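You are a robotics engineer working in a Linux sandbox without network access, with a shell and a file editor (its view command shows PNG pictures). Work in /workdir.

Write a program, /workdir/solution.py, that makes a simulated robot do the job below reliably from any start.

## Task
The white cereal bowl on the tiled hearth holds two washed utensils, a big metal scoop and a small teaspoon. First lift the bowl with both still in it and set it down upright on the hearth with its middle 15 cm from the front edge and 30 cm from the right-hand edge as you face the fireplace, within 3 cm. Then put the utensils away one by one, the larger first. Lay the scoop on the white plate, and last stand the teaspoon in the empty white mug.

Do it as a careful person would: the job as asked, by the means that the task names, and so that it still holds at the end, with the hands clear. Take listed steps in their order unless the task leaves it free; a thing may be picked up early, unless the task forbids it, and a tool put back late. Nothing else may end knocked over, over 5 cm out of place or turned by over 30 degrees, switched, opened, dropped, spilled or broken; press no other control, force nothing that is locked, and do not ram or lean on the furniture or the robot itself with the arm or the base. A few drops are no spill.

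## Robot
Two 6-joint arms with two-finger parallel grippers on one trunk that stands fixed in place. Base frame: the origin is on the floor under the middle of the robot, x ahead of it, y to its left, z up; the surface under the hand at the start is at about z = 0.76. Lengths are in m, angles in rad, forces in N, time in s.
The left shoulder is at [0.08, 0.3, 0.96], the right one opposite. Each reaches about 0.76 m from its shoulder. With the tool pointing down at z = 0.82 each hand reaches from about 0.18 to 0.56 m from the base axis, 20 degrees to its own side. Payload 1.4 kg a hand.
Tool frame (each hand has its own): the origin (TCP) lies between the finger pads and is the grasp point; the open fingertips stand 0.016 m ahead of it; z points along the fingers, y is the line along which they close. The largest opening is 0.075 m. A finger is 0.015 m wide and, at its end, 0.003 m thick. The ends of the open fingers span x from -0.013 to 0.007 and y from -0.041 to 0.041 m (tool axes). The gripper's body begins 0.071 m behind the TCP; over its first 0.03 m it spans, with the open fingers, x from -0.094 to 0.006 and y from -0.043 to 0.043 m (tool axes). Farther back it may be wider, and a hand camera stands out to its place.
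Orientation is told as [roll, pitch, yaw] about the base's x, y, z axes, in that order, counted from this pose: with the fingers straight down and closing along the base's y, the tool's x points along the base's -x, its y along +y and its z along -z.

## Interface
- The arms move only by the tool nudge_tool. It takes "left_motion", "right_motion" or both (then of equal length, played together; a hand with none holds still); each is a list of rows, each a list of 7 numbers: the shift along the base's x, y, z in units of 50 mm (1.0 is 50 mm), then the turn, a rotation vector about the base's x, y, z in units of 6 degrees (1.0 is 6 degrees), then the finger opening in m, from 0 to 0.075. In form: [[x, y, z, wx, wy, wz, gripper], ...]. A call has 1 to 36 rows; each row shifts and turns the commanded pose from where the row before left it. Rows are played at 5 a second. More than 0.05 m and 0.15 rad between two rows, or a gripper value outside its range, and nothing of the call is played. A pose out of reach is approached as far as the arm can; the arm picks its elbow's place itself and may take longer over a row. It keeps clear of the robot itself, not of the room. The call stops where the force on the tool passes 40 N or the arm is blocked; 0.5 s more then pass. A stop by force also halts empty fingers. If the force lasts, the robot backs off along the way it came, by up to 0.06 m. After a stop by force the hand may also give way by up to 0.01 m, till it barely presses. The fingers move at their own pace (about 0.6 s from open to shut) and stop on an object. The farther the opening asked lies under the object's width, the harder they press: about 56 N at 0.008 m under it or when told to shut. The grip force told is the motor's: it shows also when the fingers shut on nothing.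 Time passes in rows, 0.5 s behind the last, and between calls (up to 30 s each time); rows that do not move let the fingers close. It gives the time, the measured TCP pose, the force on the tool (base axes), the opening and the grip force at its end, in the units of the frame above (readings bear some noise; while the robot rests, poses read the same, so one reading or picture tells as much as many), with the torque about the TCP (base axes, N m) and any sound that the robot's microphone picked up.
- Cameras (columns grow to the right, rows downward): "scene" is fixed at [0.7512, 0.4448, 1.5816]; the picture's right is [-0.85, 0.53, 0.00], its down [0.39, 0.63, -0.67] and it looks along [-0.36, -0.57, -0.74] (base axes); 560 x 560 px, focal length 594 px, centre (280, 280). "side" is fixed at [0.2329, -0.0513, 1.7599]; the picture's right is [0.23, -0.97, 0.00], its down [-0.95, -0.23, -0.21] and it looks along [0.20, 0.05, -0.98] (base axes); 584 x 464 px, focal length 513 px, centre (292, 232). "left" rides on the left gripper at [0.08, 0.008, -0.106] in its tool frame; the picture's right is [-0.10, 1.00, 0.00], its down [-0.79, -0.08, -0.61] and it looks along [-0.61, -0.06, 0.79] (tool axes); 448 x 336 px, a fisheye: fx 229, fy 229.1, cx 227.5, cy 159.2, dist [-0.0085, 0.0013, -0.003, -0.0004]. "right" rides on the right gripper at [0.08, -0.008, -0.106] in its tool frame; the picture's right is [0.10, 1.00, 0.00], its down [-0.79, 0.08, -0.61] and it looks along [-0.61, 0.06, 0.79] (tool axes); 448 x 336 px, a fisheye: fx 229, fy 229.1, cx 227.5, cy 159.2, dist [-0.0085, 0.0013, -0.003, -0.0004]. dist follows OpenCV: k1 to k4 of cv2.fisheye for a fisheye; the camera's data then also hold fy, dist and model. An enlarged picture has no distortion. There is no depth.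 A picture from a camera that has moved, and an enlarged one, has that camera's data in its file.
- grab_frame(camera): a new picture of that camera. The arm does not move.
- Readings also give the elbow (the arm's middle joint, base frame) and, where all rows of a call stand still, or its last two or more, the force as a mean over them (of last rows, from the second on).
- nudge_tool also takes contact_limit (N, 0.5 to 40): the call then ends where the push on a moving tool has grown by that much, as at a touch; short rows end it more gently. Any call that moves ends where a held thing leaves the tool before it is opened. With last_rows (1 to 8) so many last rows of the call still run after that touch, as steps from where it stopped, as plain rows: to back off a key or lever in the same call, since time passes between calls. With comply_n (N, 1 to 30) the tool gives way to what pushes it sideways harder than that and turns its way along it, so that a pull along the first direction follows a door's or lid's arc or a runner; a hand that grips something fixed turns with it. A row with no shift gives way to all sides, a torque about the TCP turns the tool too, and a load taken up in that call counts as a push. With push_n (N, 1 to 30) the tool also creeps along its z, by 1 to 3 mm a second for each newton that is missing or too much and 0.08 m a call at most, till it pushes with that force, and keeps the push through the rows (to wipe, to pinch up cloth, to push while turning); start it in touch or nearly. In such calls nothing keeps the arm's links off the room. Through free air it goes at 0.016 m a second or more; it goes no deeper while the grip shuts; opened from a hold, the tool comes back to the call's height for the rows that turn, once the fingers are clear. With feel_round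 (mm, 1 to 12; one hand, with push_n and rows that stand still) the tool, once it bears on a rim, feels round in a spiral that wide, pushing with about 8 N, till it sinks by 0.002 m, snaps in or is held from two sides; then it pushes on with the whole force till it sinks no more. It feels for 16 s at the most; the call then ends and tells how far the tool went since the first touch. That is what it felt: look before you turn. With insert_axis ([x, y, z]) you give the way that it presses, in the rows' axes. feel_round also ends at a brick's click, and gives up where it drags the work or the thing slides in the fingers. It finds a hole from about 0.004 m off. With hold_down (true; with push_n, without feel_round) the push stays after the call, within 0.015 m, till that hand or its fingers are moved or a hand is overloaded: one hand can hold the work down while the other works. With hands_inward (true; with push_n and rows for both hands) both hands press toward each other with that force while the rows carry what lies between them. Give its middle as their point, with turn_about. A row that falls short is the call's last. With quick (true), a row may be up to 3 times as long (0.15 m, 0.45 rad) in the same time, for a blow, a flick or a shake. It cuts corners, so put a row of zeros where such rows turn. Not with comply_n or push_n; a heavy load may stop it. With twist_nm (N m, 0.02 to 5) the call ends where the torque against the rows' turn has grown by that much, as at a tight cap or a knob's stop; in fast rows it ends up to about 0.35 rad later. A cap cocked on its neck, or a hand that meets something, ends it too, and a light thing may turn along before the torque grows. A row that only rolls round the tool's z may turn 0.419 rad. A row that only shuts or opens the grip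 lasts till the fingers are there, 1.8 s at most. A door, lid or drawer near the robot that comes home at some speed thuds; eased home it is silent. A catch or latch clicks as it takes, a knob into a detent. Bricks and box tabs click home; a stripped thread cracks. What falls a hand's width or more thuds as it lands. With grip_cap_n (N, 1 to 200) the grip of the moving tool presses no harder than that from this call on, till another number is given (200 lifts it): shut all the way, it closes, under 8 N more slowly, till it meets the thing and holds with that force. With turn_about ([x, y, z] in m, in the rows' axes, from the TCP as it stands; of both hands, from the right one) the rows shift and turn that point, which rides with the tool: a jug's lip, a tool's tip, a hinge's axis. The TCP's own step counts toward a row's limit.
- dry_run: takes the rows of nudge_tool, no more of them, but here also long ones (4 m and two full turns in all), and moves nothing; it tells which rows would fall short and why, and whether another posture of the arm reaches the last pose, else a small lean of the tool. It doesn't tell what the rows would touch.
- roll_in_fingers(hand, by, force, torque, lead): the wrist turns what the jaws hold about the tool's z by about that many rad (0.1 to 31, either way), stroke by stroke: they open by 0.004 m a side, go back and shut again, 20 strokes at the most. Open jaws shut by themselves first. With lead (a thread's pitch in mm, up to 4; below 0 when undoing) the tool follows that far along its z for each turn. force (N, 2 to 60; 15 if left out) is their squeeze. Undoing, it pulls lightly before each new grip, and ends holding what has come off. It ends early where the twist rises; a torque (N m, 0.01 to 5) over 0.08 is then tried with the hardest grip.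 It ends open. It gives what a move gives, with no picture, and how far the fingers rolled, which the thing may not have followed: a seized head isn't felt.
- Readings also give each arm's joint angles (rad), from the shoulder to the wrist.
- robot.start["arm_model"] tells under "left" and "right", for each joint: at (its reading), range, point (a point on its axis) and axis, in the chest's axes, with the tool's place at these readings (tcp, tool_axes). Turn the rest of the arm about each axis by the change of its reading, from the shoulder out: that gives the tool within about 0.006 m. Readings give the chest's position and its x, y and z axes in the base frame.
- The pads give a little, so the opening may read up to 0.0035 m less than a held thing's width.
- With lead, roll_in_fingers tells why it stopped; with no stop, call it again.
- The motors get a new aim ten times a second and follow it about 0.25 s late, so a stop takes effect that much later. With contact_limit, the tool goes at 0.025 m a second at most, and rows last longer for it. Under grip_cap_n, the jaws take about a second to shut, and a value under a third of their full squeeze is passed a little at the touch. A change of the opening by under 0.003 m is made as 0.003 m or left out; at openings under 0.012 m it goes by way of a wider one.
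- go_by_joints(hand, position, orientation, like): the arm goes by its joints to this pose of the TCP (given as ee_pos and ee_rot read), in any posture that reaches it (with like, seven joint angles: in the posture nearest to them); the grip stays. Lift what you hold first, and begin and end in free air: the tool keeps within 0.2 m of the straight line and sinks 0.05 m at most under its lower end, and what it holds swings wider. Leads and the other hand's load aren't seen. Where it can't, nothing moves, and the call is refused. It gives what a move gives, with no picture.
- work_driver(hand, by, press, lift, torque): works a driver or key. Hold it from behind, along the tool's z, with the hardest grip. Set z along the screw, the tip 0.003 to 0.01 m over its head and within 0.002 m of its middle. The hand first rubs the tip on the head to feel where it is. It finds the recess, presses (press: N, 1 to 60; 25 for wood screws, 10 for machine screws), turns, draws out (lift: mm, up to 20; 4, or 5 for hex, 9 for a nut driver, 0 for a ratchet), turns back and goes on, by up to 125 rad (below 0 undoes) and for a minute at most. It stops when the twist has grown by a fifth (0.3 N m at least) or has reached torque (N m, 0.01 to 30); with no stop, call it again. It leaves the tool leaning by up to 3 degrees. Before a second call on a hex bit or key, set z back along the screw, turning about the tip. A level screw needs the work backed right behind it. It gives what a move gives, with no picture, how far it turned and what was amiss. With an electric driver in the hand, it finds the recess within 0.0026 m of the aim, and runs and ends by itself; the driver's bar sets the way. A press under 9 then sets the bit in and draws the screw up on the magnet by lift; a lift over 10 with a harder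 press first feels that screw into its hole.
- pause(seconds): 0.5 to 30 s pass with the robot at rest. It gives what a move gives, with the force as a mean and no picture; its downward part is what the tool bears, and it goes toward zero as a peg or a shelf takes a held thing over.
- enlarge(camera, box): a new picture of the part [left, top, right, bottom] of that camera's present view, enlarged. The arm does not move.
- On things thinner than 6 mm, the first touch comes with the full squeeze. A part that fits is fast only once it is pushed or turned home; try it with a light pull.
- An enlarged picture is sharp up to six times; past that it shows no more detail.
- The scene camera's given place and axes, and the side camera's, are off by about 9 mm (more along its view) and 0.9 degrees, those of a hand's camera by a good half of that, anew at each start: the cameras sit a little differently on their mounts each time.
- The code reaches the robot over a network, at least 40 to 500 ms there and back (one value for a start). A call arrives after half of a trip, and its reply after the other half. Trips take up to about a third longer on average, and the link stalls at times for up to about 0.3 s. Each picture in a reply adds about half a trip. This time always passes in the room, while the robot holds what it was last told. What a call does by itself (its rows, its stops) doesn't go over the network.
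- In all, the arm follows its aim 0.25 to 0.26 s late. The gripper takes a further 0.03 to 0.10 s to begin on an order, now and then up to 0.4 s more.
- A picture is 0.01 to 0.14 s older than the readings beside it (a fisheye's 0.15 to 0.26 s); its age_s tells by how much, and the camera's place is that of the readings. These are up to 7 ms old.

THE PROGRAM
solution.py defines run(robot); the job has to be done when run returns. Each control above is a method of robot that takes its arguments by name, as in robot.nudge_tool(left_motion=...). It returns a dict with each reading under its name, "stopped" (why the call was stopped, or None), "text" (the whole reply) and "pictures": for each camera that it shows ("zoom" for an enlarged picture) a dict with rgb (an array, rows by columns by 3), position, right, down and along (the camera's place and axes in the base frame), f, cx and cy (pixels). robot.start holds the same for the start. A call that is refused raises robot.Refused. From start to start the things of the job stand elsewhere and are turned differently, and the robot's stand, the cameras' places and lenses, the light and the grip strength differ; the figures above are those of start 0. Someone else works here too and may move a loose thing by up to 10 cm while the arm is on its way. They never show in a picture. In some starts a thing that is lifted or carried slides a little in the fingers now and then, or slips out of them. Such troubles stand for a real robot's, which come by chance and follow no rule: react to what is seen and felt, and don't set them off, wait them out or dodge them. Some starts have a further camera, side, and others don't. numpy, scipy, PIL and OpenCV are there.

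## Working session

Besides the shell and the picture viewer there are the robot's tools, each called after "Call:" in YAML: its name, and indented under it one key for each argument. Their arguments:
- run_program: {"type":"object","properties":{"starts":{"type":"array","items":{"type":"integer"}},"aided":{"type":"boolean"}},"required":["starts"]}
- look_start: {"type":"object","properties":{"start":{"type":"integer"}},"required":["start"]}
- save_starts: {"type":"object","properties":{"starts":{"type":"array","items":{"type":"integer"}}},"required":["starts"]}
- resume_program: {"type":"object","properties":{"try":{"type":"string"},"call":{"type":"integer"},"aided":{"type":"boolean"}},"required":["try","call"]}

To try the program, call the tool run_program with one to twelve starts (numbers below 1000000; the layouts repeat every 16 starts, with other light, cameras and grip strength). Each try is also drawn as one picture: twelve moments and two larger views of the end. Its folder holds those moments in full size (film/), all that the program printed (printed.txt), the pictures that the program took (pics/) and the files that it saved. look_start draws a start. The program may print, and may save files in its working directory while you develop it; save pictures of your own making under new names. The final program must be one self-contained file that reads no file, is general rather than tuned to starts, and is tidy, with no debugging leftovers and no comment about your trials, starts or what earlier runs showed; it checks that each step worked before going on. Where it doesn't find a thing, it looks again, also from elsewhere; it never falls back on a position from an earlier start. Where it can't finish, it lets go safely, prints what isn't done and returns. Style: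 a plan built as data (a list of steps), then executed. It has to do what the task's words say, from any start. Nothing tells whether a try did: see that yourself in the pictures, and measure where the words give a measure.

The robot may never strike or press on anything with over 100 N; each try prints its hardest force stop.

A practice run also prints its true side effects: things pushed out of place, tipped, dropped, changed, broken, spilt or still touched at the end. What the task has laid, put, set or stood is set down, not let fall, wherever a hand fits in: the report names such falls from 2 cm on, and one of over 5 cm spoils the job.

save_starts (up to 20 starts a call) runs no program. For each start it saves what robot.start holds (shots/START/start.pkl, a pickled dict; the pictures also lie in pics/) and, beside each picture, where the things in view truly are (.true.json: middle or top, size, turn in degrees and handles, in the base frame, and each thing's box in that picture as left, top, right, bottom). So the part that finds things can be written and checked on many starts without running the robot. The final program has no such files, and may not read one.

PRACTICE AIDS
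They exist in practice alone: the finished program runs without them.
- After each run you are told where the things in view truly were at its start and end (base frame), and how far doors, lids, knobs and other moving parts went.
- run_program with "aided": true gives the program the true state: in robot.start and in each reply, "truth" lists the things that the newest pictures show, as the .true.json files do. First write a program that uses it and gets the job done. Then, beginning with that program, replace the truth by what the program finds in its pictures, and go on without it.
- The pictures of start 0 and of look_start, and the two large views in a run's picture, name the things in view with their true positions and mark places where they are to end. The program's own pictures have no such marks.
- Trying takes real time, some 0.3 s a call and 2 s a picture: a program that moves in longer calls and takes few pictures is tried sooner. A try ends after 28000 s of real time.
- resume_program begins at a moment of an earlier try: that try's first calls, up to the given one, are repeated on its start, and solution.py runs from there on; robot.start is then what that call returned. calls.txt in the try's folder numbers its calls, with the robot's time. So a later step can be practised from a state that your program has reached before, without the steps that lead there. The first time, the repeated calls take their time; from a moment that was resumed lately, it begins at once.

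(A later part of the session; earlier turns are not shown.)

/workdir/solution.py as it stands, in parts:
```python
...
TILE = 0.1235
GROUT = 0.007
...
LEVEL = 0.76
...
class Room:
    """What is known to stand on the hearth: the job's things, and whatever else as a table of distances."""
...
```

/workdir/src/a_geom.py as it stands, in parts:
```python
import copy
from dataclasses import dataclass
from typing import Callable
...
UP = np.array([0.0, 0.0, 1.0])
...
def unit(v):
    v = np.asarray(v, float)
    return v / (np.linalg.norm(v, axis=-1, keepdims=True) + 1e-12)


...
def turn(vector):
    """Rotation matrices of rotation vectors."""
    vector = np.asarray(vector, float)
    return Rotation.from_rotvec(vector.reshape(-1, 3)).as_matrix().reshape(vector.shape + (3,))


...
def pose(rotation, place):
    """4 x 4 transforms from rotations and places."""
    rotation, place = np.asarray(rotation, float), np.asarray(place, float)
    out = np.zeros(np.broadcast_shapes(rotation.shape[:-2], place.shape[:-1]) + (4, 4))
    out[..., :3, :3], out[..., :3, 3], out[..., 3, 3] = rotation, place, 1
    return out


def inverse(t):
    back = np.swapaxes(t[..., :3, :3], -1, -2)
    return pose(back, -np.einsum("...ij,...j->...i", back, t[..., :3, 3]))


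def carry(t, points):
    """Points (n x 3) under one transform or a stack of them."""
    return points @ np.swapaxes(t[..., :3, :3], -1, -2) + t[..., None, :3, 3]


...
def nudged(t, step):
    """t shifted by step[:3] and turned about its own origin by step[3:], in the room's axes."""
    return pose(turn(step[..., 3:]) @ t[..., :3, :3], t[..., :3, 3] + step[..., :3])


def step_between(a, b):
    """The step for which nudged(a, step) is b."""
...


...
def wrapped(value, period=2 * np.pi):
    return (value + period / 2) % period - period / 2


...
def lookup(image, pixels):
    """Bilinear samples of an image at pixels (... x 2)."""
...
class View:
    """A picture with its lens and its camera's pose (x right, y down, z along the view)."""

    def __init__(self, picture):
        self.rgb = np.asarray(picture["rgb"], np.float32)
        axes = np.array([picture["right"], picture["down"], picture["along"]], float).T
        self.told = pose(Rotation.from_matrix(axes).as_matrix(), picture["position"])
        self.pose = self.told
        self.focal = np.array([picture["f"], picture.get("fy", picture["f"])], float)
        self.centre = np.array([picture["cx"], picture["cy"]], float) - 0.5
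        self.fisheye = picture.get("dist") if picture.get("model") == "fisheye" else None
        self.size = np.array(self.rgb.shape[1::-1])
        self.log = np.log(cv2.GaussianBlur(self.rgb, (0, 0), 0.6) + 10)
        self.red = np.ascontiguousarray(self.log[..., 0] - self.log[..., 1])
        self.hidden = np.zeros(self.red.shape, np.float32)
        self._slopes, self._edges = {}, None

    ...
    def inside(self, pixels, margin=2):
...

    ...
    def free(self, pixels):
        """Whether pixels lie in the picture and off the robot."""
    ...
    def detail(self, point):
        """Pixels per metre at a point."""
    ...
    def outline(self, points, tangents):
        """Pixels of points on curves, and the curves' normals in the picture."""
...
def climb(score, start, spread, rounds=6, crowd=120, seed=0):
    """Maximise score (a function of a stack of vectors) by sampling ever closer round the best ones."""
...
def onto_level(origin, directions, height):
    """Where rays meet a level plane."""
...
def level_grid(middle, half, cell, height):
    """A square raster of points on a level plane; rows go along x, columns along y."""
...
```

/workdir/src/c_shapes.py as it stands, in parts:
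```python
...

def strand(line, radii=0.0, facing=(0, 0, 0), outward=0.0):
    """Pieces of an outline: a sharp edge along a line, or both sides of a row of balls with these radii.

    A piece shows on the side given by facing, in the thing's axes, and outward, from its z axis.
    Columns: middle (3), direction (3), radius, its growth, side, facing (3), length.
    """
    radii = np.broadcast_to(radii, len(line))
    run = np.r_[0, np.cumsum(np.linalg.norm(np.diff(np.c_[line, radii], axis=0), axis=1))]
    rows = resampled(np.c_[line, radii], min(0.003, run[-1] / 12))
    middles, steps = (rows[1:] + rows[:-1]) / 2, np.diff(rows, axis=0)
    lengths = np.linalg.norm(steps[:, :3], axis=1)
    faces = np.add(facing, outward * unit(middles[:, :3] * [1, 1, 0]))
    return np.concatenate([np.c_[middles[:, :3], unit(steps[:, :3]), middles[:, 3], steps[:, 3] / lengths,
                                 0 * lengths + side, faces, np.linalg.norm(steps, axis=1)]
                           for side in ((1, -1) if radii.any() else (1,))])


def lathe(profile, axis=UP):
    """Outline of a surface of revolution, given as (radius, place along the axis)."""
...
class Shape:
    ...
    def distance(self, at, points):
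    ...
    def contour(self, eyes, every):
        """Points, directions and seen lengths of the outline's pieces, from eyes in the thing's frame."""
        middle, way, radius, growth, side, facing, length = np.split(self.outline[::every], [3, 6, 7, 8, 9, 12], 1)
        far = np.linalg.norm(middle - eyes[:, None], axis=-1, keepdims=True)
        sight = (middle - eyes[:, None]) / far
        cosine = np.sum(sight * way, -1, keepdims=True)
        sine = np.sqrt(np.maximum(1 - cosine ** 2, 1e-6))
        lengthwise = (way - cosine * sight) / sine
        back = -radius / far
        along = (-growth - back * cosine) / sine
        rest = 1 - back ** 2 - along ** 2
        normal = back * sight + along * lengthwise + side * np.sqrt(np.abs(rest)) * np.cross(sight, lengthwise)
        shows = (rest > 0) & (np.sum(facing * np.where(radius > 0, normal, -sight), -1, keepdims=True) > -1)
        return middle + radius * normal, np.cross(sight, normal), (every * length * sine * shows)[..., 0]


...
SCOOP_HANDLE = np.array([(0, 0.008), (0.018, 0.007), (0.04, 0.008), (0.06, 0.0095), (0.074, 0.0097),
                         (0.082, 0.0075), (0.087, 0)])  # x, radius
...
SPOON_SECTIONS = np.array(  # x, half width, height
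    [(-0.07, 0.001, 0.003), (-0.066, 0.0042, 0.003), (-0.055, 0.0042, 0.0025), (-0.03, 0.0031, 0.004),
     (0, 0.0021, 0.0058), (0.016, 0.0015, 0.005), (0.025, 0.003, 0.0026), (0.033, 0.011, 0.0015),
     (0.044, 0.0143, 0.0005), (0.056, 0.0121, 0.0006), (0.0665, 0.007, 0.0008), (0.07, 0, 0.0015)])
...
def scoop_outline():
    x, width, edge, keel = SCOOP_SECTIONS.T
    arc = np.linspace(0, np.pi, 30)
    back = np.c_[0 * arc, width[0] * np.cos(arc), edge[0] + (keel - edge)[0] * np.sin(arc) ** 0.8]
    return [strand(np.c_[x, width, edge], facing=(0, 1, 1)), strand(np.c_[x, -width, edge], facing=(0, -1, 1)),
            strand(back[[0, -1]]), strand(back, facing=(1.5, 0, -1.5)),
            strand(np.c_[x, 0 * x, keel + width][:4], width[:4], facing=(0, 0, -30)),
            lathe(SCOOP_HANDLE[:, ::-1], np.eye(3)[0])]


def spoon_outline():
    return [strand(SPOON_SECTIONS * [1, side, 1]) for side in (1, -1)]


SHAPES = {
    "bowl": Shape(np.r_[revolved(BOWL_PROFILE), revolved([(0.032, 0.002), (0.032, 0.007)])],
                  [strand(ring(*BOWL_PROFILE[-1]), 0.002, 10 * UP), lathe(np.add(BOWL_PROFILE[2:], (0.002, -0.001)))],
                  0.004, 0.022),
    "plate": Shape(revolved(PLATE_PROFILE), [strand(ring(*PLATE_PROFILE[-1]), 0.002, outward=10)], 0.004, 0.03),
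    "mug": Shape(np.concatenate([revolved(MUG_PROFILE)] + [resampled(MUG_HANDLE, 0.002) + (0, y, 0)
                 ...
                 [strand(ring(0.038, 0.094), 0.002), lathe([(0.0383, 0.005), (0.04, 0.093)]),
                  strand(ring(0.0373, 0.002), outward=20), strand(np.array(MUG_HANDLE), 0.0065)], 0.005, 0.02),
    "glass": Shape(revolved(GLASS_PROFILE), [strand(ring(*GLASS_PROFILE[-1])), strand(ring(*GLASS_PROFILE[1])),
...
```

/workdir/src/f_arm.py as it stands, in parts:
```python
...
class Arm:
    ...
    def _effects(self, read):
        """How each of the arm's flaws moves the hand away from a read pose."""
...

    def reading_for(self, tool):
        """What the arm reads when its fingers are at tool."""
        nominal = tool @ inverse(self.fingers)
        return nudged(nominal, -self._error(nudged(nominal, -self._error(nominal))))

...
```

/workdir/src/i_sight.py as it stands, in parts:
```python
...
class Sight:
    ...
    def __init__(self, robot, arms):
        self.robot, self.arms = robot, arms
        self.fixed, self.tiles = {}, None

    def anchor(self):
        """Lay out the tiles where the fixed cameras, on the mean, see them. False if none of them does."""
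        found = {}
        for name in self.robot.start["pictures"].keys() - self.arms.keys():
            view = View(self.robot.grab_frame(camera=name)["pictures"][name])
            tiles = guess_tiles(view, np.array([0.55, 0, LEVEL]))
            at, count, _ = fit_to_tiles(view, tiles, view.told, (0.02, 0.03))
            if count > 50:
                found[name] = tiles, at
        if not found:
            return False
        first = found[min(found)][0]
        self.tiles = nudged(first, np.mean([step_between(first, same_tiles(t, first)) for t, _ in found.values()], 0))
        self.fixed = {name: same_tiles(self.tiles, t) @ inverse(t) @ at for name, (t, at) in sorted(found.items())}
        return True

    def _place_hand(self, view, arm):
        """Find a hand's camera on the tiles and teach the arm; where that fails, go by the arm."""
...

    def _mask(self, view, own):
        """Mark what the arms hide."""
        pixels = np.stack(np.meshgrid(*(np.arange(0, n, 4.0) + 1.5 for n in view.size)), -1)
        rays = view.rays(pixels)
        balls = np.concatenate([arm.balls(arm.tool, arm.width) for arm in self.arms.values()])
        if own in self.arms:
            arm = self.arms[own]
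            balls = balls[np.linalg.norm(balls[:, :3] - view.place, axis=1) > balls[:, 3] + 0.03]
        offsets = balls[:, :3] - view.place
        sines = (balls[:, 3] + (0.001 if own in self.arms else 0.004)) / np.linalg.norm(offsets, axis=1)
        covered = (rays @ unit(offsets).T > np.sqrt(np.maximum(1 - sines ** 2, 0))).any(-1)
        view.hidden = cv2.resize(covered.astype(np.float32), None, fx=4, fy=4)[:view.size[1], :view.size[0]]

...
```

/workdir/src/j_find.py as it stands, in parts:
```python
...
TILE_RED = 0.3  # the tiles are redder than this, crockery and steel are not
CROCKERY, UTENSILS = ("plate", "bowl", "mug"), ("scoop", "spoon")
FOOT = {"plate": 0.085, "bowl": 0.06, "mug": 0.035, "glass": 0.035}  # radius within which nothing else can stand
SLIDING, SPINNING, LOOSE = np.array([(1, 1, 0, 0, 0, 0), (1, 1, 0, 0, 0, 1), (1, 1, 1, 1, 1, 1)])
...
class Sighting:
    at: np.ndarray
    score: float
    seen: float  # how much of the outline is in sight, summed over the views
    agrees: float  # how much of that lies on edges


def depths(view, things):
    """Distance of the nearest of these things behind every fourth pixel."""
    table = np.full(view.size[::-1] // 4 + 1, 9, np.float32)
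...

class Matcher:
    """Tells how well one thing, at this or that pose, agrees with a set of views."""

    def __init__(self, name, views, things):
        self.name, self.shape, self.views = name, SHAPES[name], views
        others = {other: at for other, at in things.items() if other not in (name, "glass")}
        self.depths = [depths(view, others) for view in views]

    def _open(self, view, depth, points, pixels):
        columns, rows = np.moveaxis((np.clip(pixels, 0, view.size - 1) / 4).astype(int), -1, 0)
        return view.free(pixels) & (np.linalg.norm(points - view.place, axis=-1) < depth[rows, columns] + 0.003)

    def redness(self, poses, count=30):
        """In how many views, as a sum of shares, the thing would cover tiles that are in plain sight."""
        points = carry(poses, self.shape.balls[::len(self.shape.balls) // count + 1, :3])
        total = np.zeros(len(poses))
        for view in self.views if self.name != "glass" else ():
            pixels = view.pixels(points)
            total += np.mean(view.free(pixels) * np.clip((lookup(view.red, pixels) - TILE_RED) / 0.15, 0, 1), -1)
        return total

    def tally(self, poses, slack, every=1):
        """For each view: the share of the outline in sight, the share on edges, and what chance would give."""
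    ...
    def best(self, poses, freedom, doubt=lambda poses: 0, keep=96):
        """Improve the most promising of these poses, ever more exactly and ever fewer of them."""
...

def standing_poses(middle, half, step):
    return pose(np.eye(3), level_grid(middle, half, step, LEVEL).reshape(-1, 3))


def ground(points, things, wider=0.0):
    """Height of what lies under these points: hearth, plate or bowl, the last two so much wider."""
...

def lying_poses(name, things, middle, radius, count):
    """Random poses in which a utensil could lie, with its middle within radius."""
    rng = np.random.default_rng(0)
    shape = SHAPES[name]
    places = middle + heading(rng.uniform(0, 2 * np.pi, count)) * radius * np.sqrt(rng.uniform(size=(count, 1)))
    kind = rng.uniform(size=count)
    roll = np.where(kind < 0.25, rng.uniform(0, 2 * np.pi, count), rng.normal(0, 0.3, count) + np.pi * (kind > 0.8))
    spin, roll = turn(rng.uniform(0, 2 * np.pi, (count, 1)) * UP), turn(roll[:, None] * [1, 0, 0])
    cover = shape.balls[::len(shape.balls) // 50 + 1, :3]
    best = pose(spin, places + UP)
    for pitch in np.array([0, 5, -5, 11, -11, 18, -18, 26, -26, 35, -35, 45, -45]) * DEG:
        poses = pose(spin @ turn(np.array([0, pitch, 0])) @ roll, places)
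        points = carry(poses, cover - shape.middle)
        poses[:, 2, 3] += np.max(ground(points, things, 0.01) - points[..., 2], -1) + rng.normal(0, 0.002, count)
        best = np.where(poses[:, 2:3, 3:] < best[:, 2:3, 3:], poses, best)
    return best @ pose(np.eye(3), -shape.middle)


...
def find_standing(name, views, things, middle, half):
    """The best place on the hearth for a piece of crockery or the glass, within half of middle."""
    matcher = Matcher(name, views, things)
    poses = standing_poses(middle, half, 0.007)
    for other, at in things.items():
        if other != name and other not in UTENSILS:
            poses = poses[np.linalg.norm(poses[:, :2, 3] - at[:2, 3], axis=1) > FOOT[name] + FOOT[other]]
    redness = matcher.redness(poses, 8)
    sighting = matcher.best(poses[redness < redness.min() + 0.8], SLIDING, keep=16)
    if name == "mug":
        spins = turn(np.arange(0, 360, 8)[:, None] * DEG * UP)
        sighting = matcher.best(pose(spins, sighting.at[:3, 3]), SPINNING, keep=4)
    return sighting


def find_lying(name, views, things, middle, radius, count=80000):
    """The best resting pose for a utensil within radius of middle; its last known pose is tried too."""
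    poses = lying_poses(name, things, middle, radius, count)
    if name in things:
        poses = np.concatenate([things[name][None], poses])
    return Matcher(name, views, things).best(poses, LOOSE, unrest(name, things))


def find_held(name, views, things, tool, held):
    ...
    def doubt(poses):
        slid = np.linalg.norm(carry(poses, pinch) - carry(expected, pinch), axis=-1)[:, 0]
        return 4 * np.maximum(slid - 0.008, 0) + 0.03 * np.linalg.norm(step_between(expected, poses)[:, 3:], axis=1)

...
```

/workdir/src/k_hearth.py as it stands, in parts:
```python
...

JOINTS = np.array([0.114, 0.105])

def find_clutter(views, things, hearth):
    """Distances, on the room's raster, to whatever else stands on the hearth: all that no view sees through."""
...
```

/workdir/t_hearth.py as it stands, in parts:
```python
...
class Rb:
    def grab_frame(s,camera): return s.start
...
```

View /workdir/v/a.png

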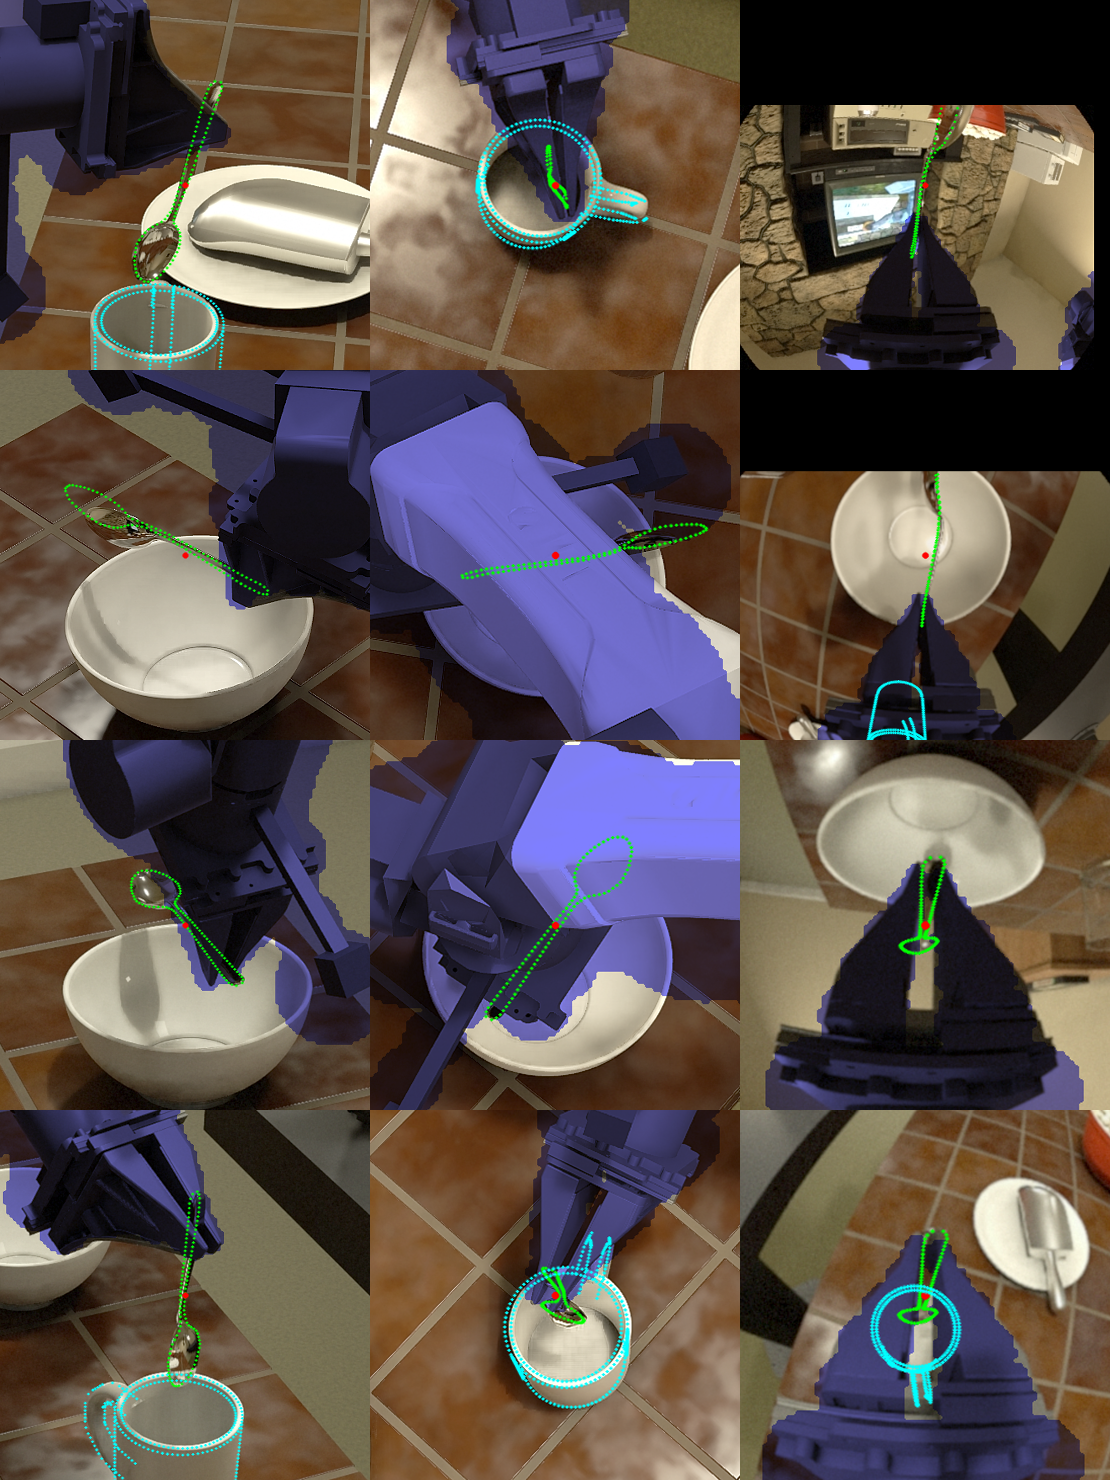

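```bash
cd /workdir && python - <<'E'
def sub(f,*pairs):
    s=open(f).read()
    for a,b in pairs:
        assert a in s,(f,a)
        s=s.replace(a,b)
    open(f,'w').write(s)
sub('src/c_shapes.py',
('def strand(line, radii=0.0, facing=(0, 0, 0), outward=0.0):','def strand(line, radii=0.0, facing=(0, 0, 0), outward=0.0, least=-0.05):'),
('''    A piece shows on the side given by facing, in the thing's axes, and outward, from its z axis.
    Columns: middle (3), direction (3), radius, its growth, side, facing (3), length.''','''    A piece shows only on the side it faces (in the thing's axes, plus outward from its z axis), by at least least.
    Columns: middle (3), direction (3), radius, its growth, side, facing (3), least, length.'''),
('0 * lengths + side, faces, np.linalg.norm(steps, axis=1)]','0 * lengths + side, faces, 0 * lengths + least, np.linalg.norm(steps, axis=1)]'),
('''        middle, way, radius, growth, side, facing, length = np.split(self.outline[::every], [3, 6, 7, 8, 9, 12], 1)''',
 '''        pieces = np.split(self.outline[::every], [3, 6, 7, 8, 9, 12, 13], 1)
        middle, way, radius, growth, side, facing, least, length = pieces'''),
('-1, keepdims=True) > -1)','-1, keepdims=True) > least)'),
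('''[strand(np.c_[x, width, edge], facing=(0, 1, 1)), strand(np.c_[x, -width, edge], facing=(0, -1, 1)),
            strand(back[[0, -1]]), strand(back, facing=(1.5, 0, -1.5)),
            strand(np.c_[x, 0 * x, keel + width][:4], width[:4], facing=(0, 0, -30)),
            lathe(SCOOP_HANDLE[:, ::-1], np.eye(3)[0])]''','''[strand(np.c_[x, side * width, edge], facing=(0, side, 1), least=-1) for side in (1, -1)] + [
        strand(back[[0, -1]]), strand(back, facing=(1, 0, -1), least=-0.65),
        strand(np.c_[x, 0 * x, keel + width][:4], width[:4], -UP), lathe(SCOOP_HANDLE[:, ::-1], np.eye(3)[0])]'''),
('''    return [strand(SPOON_SECTIONS * [1, side, 1]) for side in (1, -1)]''','''    x, width, height = SPOON_SECTIONS[6:].T
    keel = height - np.maximum(width - 0.005, 0) * 0.7 + 0.001
    return [strand(SPOON_SECTIONS * [1, side, 1]) for side in (1, -1)] + [
        strand(np.c_[x, 0 * x, keel], 0.001, -UP, least=0.85)]'''),
('0.002, 10 * UP)','0.002, UP, least=-0.1)'),('0.002, outward=10)','0.002, outward=1)'),('outward=20','outward=1'))

sub('src/j_find.py',
('''    agrees: float  # how much of that lies on edges
''','''    agrees: float  # how much of that lies on edges

    def beats(self, score, agrees):
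        return self.score > score and self.agrees > agrees
'''),
('''        for view in self.views if self.name != "glass" else ():''','''        for view in self.views:'''),
('''        return total

''','''        return total * {"glass": 0, "spoon": 0.5}.get(self.name, 1)

'''),
('4 * np.maximum(slid - 0.008, 0)','8 * np.maximum(slid - 0.003, 0)'),
('''def standing_poses(middle, half, step):
    return pose(np.eye(3), level_grid(middle, half, step, LEVEL).reshape(-1, 3))


''',''),
('''    poses = standing_poses(middle, half, 0.007)
''','''    spin = np.arctan2(*things[name][1::-1, 0]) if name in things else 0
    poses = pose(turn(spin * UP), level_grid(middle, half, 0.007, LEVEL).reshape(-1, 3))
    crowding = np.zeros(len(poses))
'''),
('''            poses = poses[np.linalg.norm(poses[:, :2, 3] - at[:2, 3], axis=1) > FOOT[name] + FOOT[other]]
    redness = matcher.redness(poses, 8)
    sighting = matcher.best(poses[redness < redness.min() + 0.8], SLIDING, keep=16)
    if name == "mug":''','''            crowding += 9 * (np.linalg.norm(poses[:, :2, 3] - at[:2, 3], axis=1) < FOOT[name] + FOOT[other])
    unlikely = crowding + matcher.redness(poses, 8)
    sighting = matcher.best(poses[unlikely < unlikely.min() + 0.8], SLIDING, keep=16 if half > 0.03 else 3)
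    if name == "mug" and half > 0.03:'''),
('def find_lying(name, views, things, middle, radius, count=80000):','def find_lying(name, views, things, middle, radius):'),
('lying_poses(name, things, middle, radius, count)\n    if','lying_poses(name, things, middle, radius, int(1.2e6 * radius))\n    if'))

s=open('src/k_hearth.py').read()
s=s[:s.index('JOINTS = ')]+'''def find_clutter(views, things, tiles, hearth):
    """Distances, on the room's raster, to whatever else stands on the hearth: all that no view sees through."""
    axes = [np.arange(low, high + 1e-6, Room.CELL) for low, high in zip(Room.LOW, Room.HIGH)]
    cells = np.stack(np.meshgrid(*axes, indexing="ij"), -1)
    points = cells[:, :, 2:15]
    clear, blocked = np.zeros((2,) + points.shape[:-1])
    for view in views:
        pixels = view.pixels(points)
        behind = onto_level(view.place, unit(points - view.place), LEVEL)
        known = depth_at(view, cv2.erode(depths(view, things), np.ones((3, 3), np.uint8)), pixels) < 5
        good = view.free(pixels) & ~known & np.all(carry(inverse(hearth), behind)[..., :2] > 0.01, -1)
        on_joint = np.abs(wrapped(carry(inverse(tiles), behind)[..., :2], TILE)).min(-1) < GROUT
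        red, light = lookup(view.red, pixels), lookup(view.rgb, pixels)[..., 1]
        tile = (red > TILE_RED) & (red < 1.0)
        clear += good & tile
        blocked += good & ~tile & ~on_joint & (light > 23)
    taken = clear <= blocked // 5
    for name, at in things.items():
        taken &= SHAPES[name].distance(at, points) > 0.012
    for level in range(1, taken.shape[2]):
        under = taken[..., level - 1]
        taken[..., level] &= ndimage.binary_dilation(under) if level % 2 else under
    taken &= ndimage.maximum_filter(blocked, (1, 1, 3)) >= 2
    solid = np.zeros(cells.shape[:-1], bool)
    solid[:, :, 2:15] = ndimage.binary_opening(taken, np.ones((2, 2, 3), bool))
    solid[0, 0, 0] = True
    solid = np.maximum.accumulate(solid[..., ::-1], -1)[..., ::-1]
    return np.float32(ndimage.distance_transform_edt(~solid) * Room.CELL - 0.006)
'''
open('src/k_hearth.py','w').write(s)
sub('src/j_find.py',('''class Matcher:''','''def depth_at(view, table, pixels):
    columns, rows = np.moveaxis((np.clip(pixels, 0, view.size - 1) / 4).astype(int), -1, 0)
    return table[rows, columns]


class Matcher:'''),
('''        columns, rows = np.moveaxis((np.clip(pixels, 0, view.size - 1) / 4).astype(int), -1, 0)
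        return view.free(pixels) & (np.linalg.norm(points - view.place, axis=-1) < depth[rows, columns] + 0.003)''',
'''        distance = np.linalg.norm(points - view.place, axis=-1)
        return view.free(pixels) & (distance < depth_at(view, depth, pixels) + 0.003)'''))
open('src/j_find.py','a').write('''

def place_on_things(view, things):
    """The pose, near the view's own, from which the crockery's outlines best fit the picture; None if none does."""
    matchers = [Matcher(name, [view], things) for name in CROCKERY if name in things]
    spread = np.repeat([0.003, 0.012], 3)

    def score(steps, slack):
        moves = view.pose @ inverse(nudged(view.pose, steps))
        fit = sum(matcher.score(moves @ things[matcher.name], slack, 2) for matcher in matchers)
        return fit - 0.006 * np.sum((steps / spread) ** 2, 1)

    step = np.zeros(6)
    for slack in (0.003, 0.0015, 0.001):
        step, top = climb(lambda steps: score(steps, slack), step, spread * slack / 0.003)
    return nudged(view.pose, step) if top > 0.08 else None
''')

sub('src/f_arm.py',('''    def reading_for(self, tool):''','''    def correct(self, camera):
        """Take the hand's camera to be here for now, without learning from it."""
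        self.leftover = step_between(self.read, camera @ inverse(self.mount)) - self._effects(self.read) @ self.flaws

    def reading_for(self, tool):'''))

s=open('src/i_sight.py').read()
s=s.replace('''        self.fixed, self.tiles = {}, None

    def anchor(self):''','''        self.fixed, self.tiles, self.latest = {}, None, {}

    def anchor(self, pictures):''')
s=s.replace('''        for name in self.robot.start["pictures"].keys() - self.arms.keys():
            view = View(self.robot.grab_frame(camera=name)["pictures"][name])
''','''        for name in pictures.keys() - self.arms.keys():
            view = View(pictures[name])
''')
s=s[:s.index('    def _mask')]+'''    def mask(self, view):
        """Mark what the arms hide; for a hand's camera, its own hand is where that picture was taken."""
        balls = []
        for side, arm in self.arms.items():
            if side == view.camera:
                own = arm.balls(view.pose @ inverse(arm.mount) @ arm.fingers, arm.width) + [0, 0, 0, 0.001]
                balls.append(own[np.linalg.norm(own[:, :3] - view.place, axis=1) > own[:, 3] + 0.03])
            else:
                balls.append(arm.balls(arm.tool, arm.width) + [0, 0, 0, 0.004])
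        offsets, radii = np.concatenate(balls)[:, :3] - view.place, np.concatenate(balls)[:, 3]
        cosines = np.sqrt(np.maximum(1 - radii ** 2 / np.sum(offsets ** 2, 1), 0))
        rays = view.rays(np.stack(np.meshgrid(*(np.arange(0, n, 4.0) + 1.5 for n in view.size)), -1))
        covered = (rays @ unit(offsets).T > cosines).any(-1)
        view.hidden = cv2.resize(covered.astype(np.float32), None, fx=4, fy=4)[:view.size[1], :view.size[0]]
        return view

    def view(self, camera, picture=None):
        view = View(picture or self.robot.grab_frame(camera=camera)["pictures"][camera], camera)
        if camera in self.fixed:
            view.pose, self.latest[camera] = self.fixed[camera], view
        else:
            self._place_hand(view, self.arms[camera])
        return self.mask(view)

    def overview(self):
        return [self.view(camera) for camera in self.fixed]

    def close_ups(self, middle, radius):
        """Sharper pictures of a ball-shaped part of the room, from the fixed cameras that have it in view."""
        views = []
        for camera, whole in self.latest.items():
            pixel = whole.pixels(middle)
            if whole.inside(pixel, -10):
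                half = np.clip(radius * whole.detail(middle), whole.size[0] / 12, whole.size.min() / 2 - 1)
                pixel = np.clip(pixel, half, whole.size - half)
                box = [int(value) for value in np.r_[pixel - half, pixel + half]]
                view = View(self.robot.enlarge(camera=camera, box=box)["pictures"]["zoom"], camera)
                view.pose = whole.pose @ inverse(whole.told) @ view.told
                views.append(self.mask(view))
        return views
'''
open('src/i_sight.py','w').write(s)
sub('src/a_geom.py',('''    def __init__(self, picture):
''','''    def __init__(self, picture, camera=None):
        self.camera, self.placed = camera, True
'''),('from dataclasses import dataclass','from dataclasses import dataclass, replace'))
E
python build.py; cat runs/010_start17*/printed.txt | head -20; grep -n -B3 -A8 LOST runs/010_start17*/log.txt | cut -c1-260; cat runs/011_start17*/solution.py | tail -32
```

```text
13-[36 t=69] carried miss [ -98.299 -235.302  -93.355   62.377   75.555 -616.085] 0.0
14-[39 t=69]   placed True jump [ 0.656  0.606  3.164  1.828 -7.337  2.431]
15-[39 t=69] over bowl [0.518 0.124 0.794] -90.0 0 [0.65  0.028 0.781] -127.0 0 [0.614 0.102 0.768] -104.0 176
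16:[39 t=69] LOST
17-[44 t=69]   placed True jump [-0.071 -0.093  0.053  0.296 -0.113  0.033]
18-[44 t=69] lost [0.518 0.124 0.794] -90.0 0 [0.65  0.028 0.781] -127.0 0 [0.614 0.102 0.768] -104.0 176

import numpy as np
def show(r,s):
    T={t['name']:t for t in r.get('truth',[])}; b=T.get('cereal bowl')
    print(r['time'],r[s+'_ee_pos'],r[s+'_ee_rot'],r[s+'_width'],r[s+'_gripper_force'],b and (b['centre'],b['tilt'],b['yaw']),r['stopped'] and r['stopped'][:60]); return r
def run(robot):
    if robot.start['left_width']<0.03:
        rows=[w+[0] for w in [[-0.0036, 0.0022, 0.0692, 0.0017, 0.0028, 0.0], [-0.0072, 0.0044, 0.1384, 0.0034, 0.0055, 0.0001], [-0.0111, 0.0068, 0.2075, 0.0052, 0.0084, 0.0001], [-0.0151, 0.0092, 0.2767, 0.007, 0.0113, 0.0002], [-0.1704, -0.1338, 0.1539, 0.0045, -0.0004, -0.1654], [-0.1864, -0.1489, 0.1412, 0.0041, -0.0016, -0.1829], [-0.1854, -0.1493, 0.1422, 0.0037, -0.0015, -0.1832], [-0.1842, -0.1498, 0.1431, 0.0034, -0.0015, -0.1838], [-0.1831, -0.1503, 0.144, 0.0031, -0.0015, -0.1843], [-0.2021, -0.1788, 0.0221, 0.0034, -0.0014, -0.2142], [-0.2049, -0.1867, -0.0045, 0.0033, -0.0015, -0.2225], [-0.2026, -0.1892, -0.0038, 0.003, -0.0016, -0.2251], [-0.198, -0.194, -0.0026, 0.0026, -0.0021, -0.2302], [-0.194, -0.198, -0.0017, 0.0023, -0.0026, -0.2345], [-0.1894, -0.2024, -0.0006, 0.002, -0.0031, -0.2393], [-0.1839, -0.2074, 0.0006, 0.0016, -0.0039, -0.2447], [-0.1759, -0.2143, 0.0022, 0.0012, -0.005, -0.2521], [-0.1668, -0.2214, 0.0039, 0.0008, -0.0063, -0.2598], [-0.1571, -0.2283, 0.0056, 0.0003, -0.0077, -0.2673], [-0.1457, -0.2356, 0.0076, -0.0002, -0.0093, -0.2752], [-0.1324, -0.2432, 0.0097, -0.0008, -0.0112, -0.2833], [-0.1174, -0.2507, 0.0119, -0.0014, -0.0133, -0.2912], [-0.1008, -0.2577, 0.0143, -0.002, -0.0155, -0.2985], [-0.0831, -0.2638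, 0.0167, -0.0027, -0.0178, -0.3046], [-0.065, -0.2687, 0.019, -0.0033, -0.0201, -0.3094], [-0.0472, -0.2723, 0.0212, -0.0038, -0.0223, -0.3126], [-0.0306, -0.2745, 0.0231, -0.0043, -0.0243, -0.3144], [-0.0157, -0.2756, 0.0248, -0.0046, -0.026, -0.315], [-0.0031, -0.2759, 0.0263, -0.0048, -0.0276, -0.3148], [0.0077, -0.2594, -0.0294, -0.0045, -0.0268, -0.2927], [0.0155, -0.2187, -0.1696, -0.0036, -0.0224, -0.2388], [0.0196, -0.2192, -0.1686, -0.0037, -0.0232, -0.2387], [0.021, -0.2195, -0.1681, -0.0037, -0.0236, -0.2386], [0.0161, -0.1461, -0.2061, 0.0001, -0.0114, -0.1549], [0.0056, -0.0097, -0.277, 0.0073, 0.0115, 0.0002], [0.004, -0.007, -0.2078, 0.0056, 0.0087, 0.0001], [0.0026, -0.0046, -0.1385, 0.0038, 0.0058, 0.0001], [0.0013, -0.0023, -0.0693, 0.0019, 0.0029, 0.0]]]
        show(robot.start,'left')
        for k in range(0,min(len(rows),24),2):
            r=show(robot.nudge_tool(left_motion=rows[k:k+2]),'left')
            if r['stopped']: break
    else:
        sag=np.array([0.5311, 0.2258, 1.2975, 0.6048, -1.8231, 0.229]); show(robot.start,'right')
        for j in range(2):
            r=show(robot.nudge_tool(right_motion=[list(sag/4)+[0]]*4),'right')
            for k in range(5):
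                if r['stopped']: break
                r=show(robot.nudge_tool(right_motion=[[-0.03,-0.02,0.1,0,0,0,0]]*2),'right')
            if not r['stopped']: break
```

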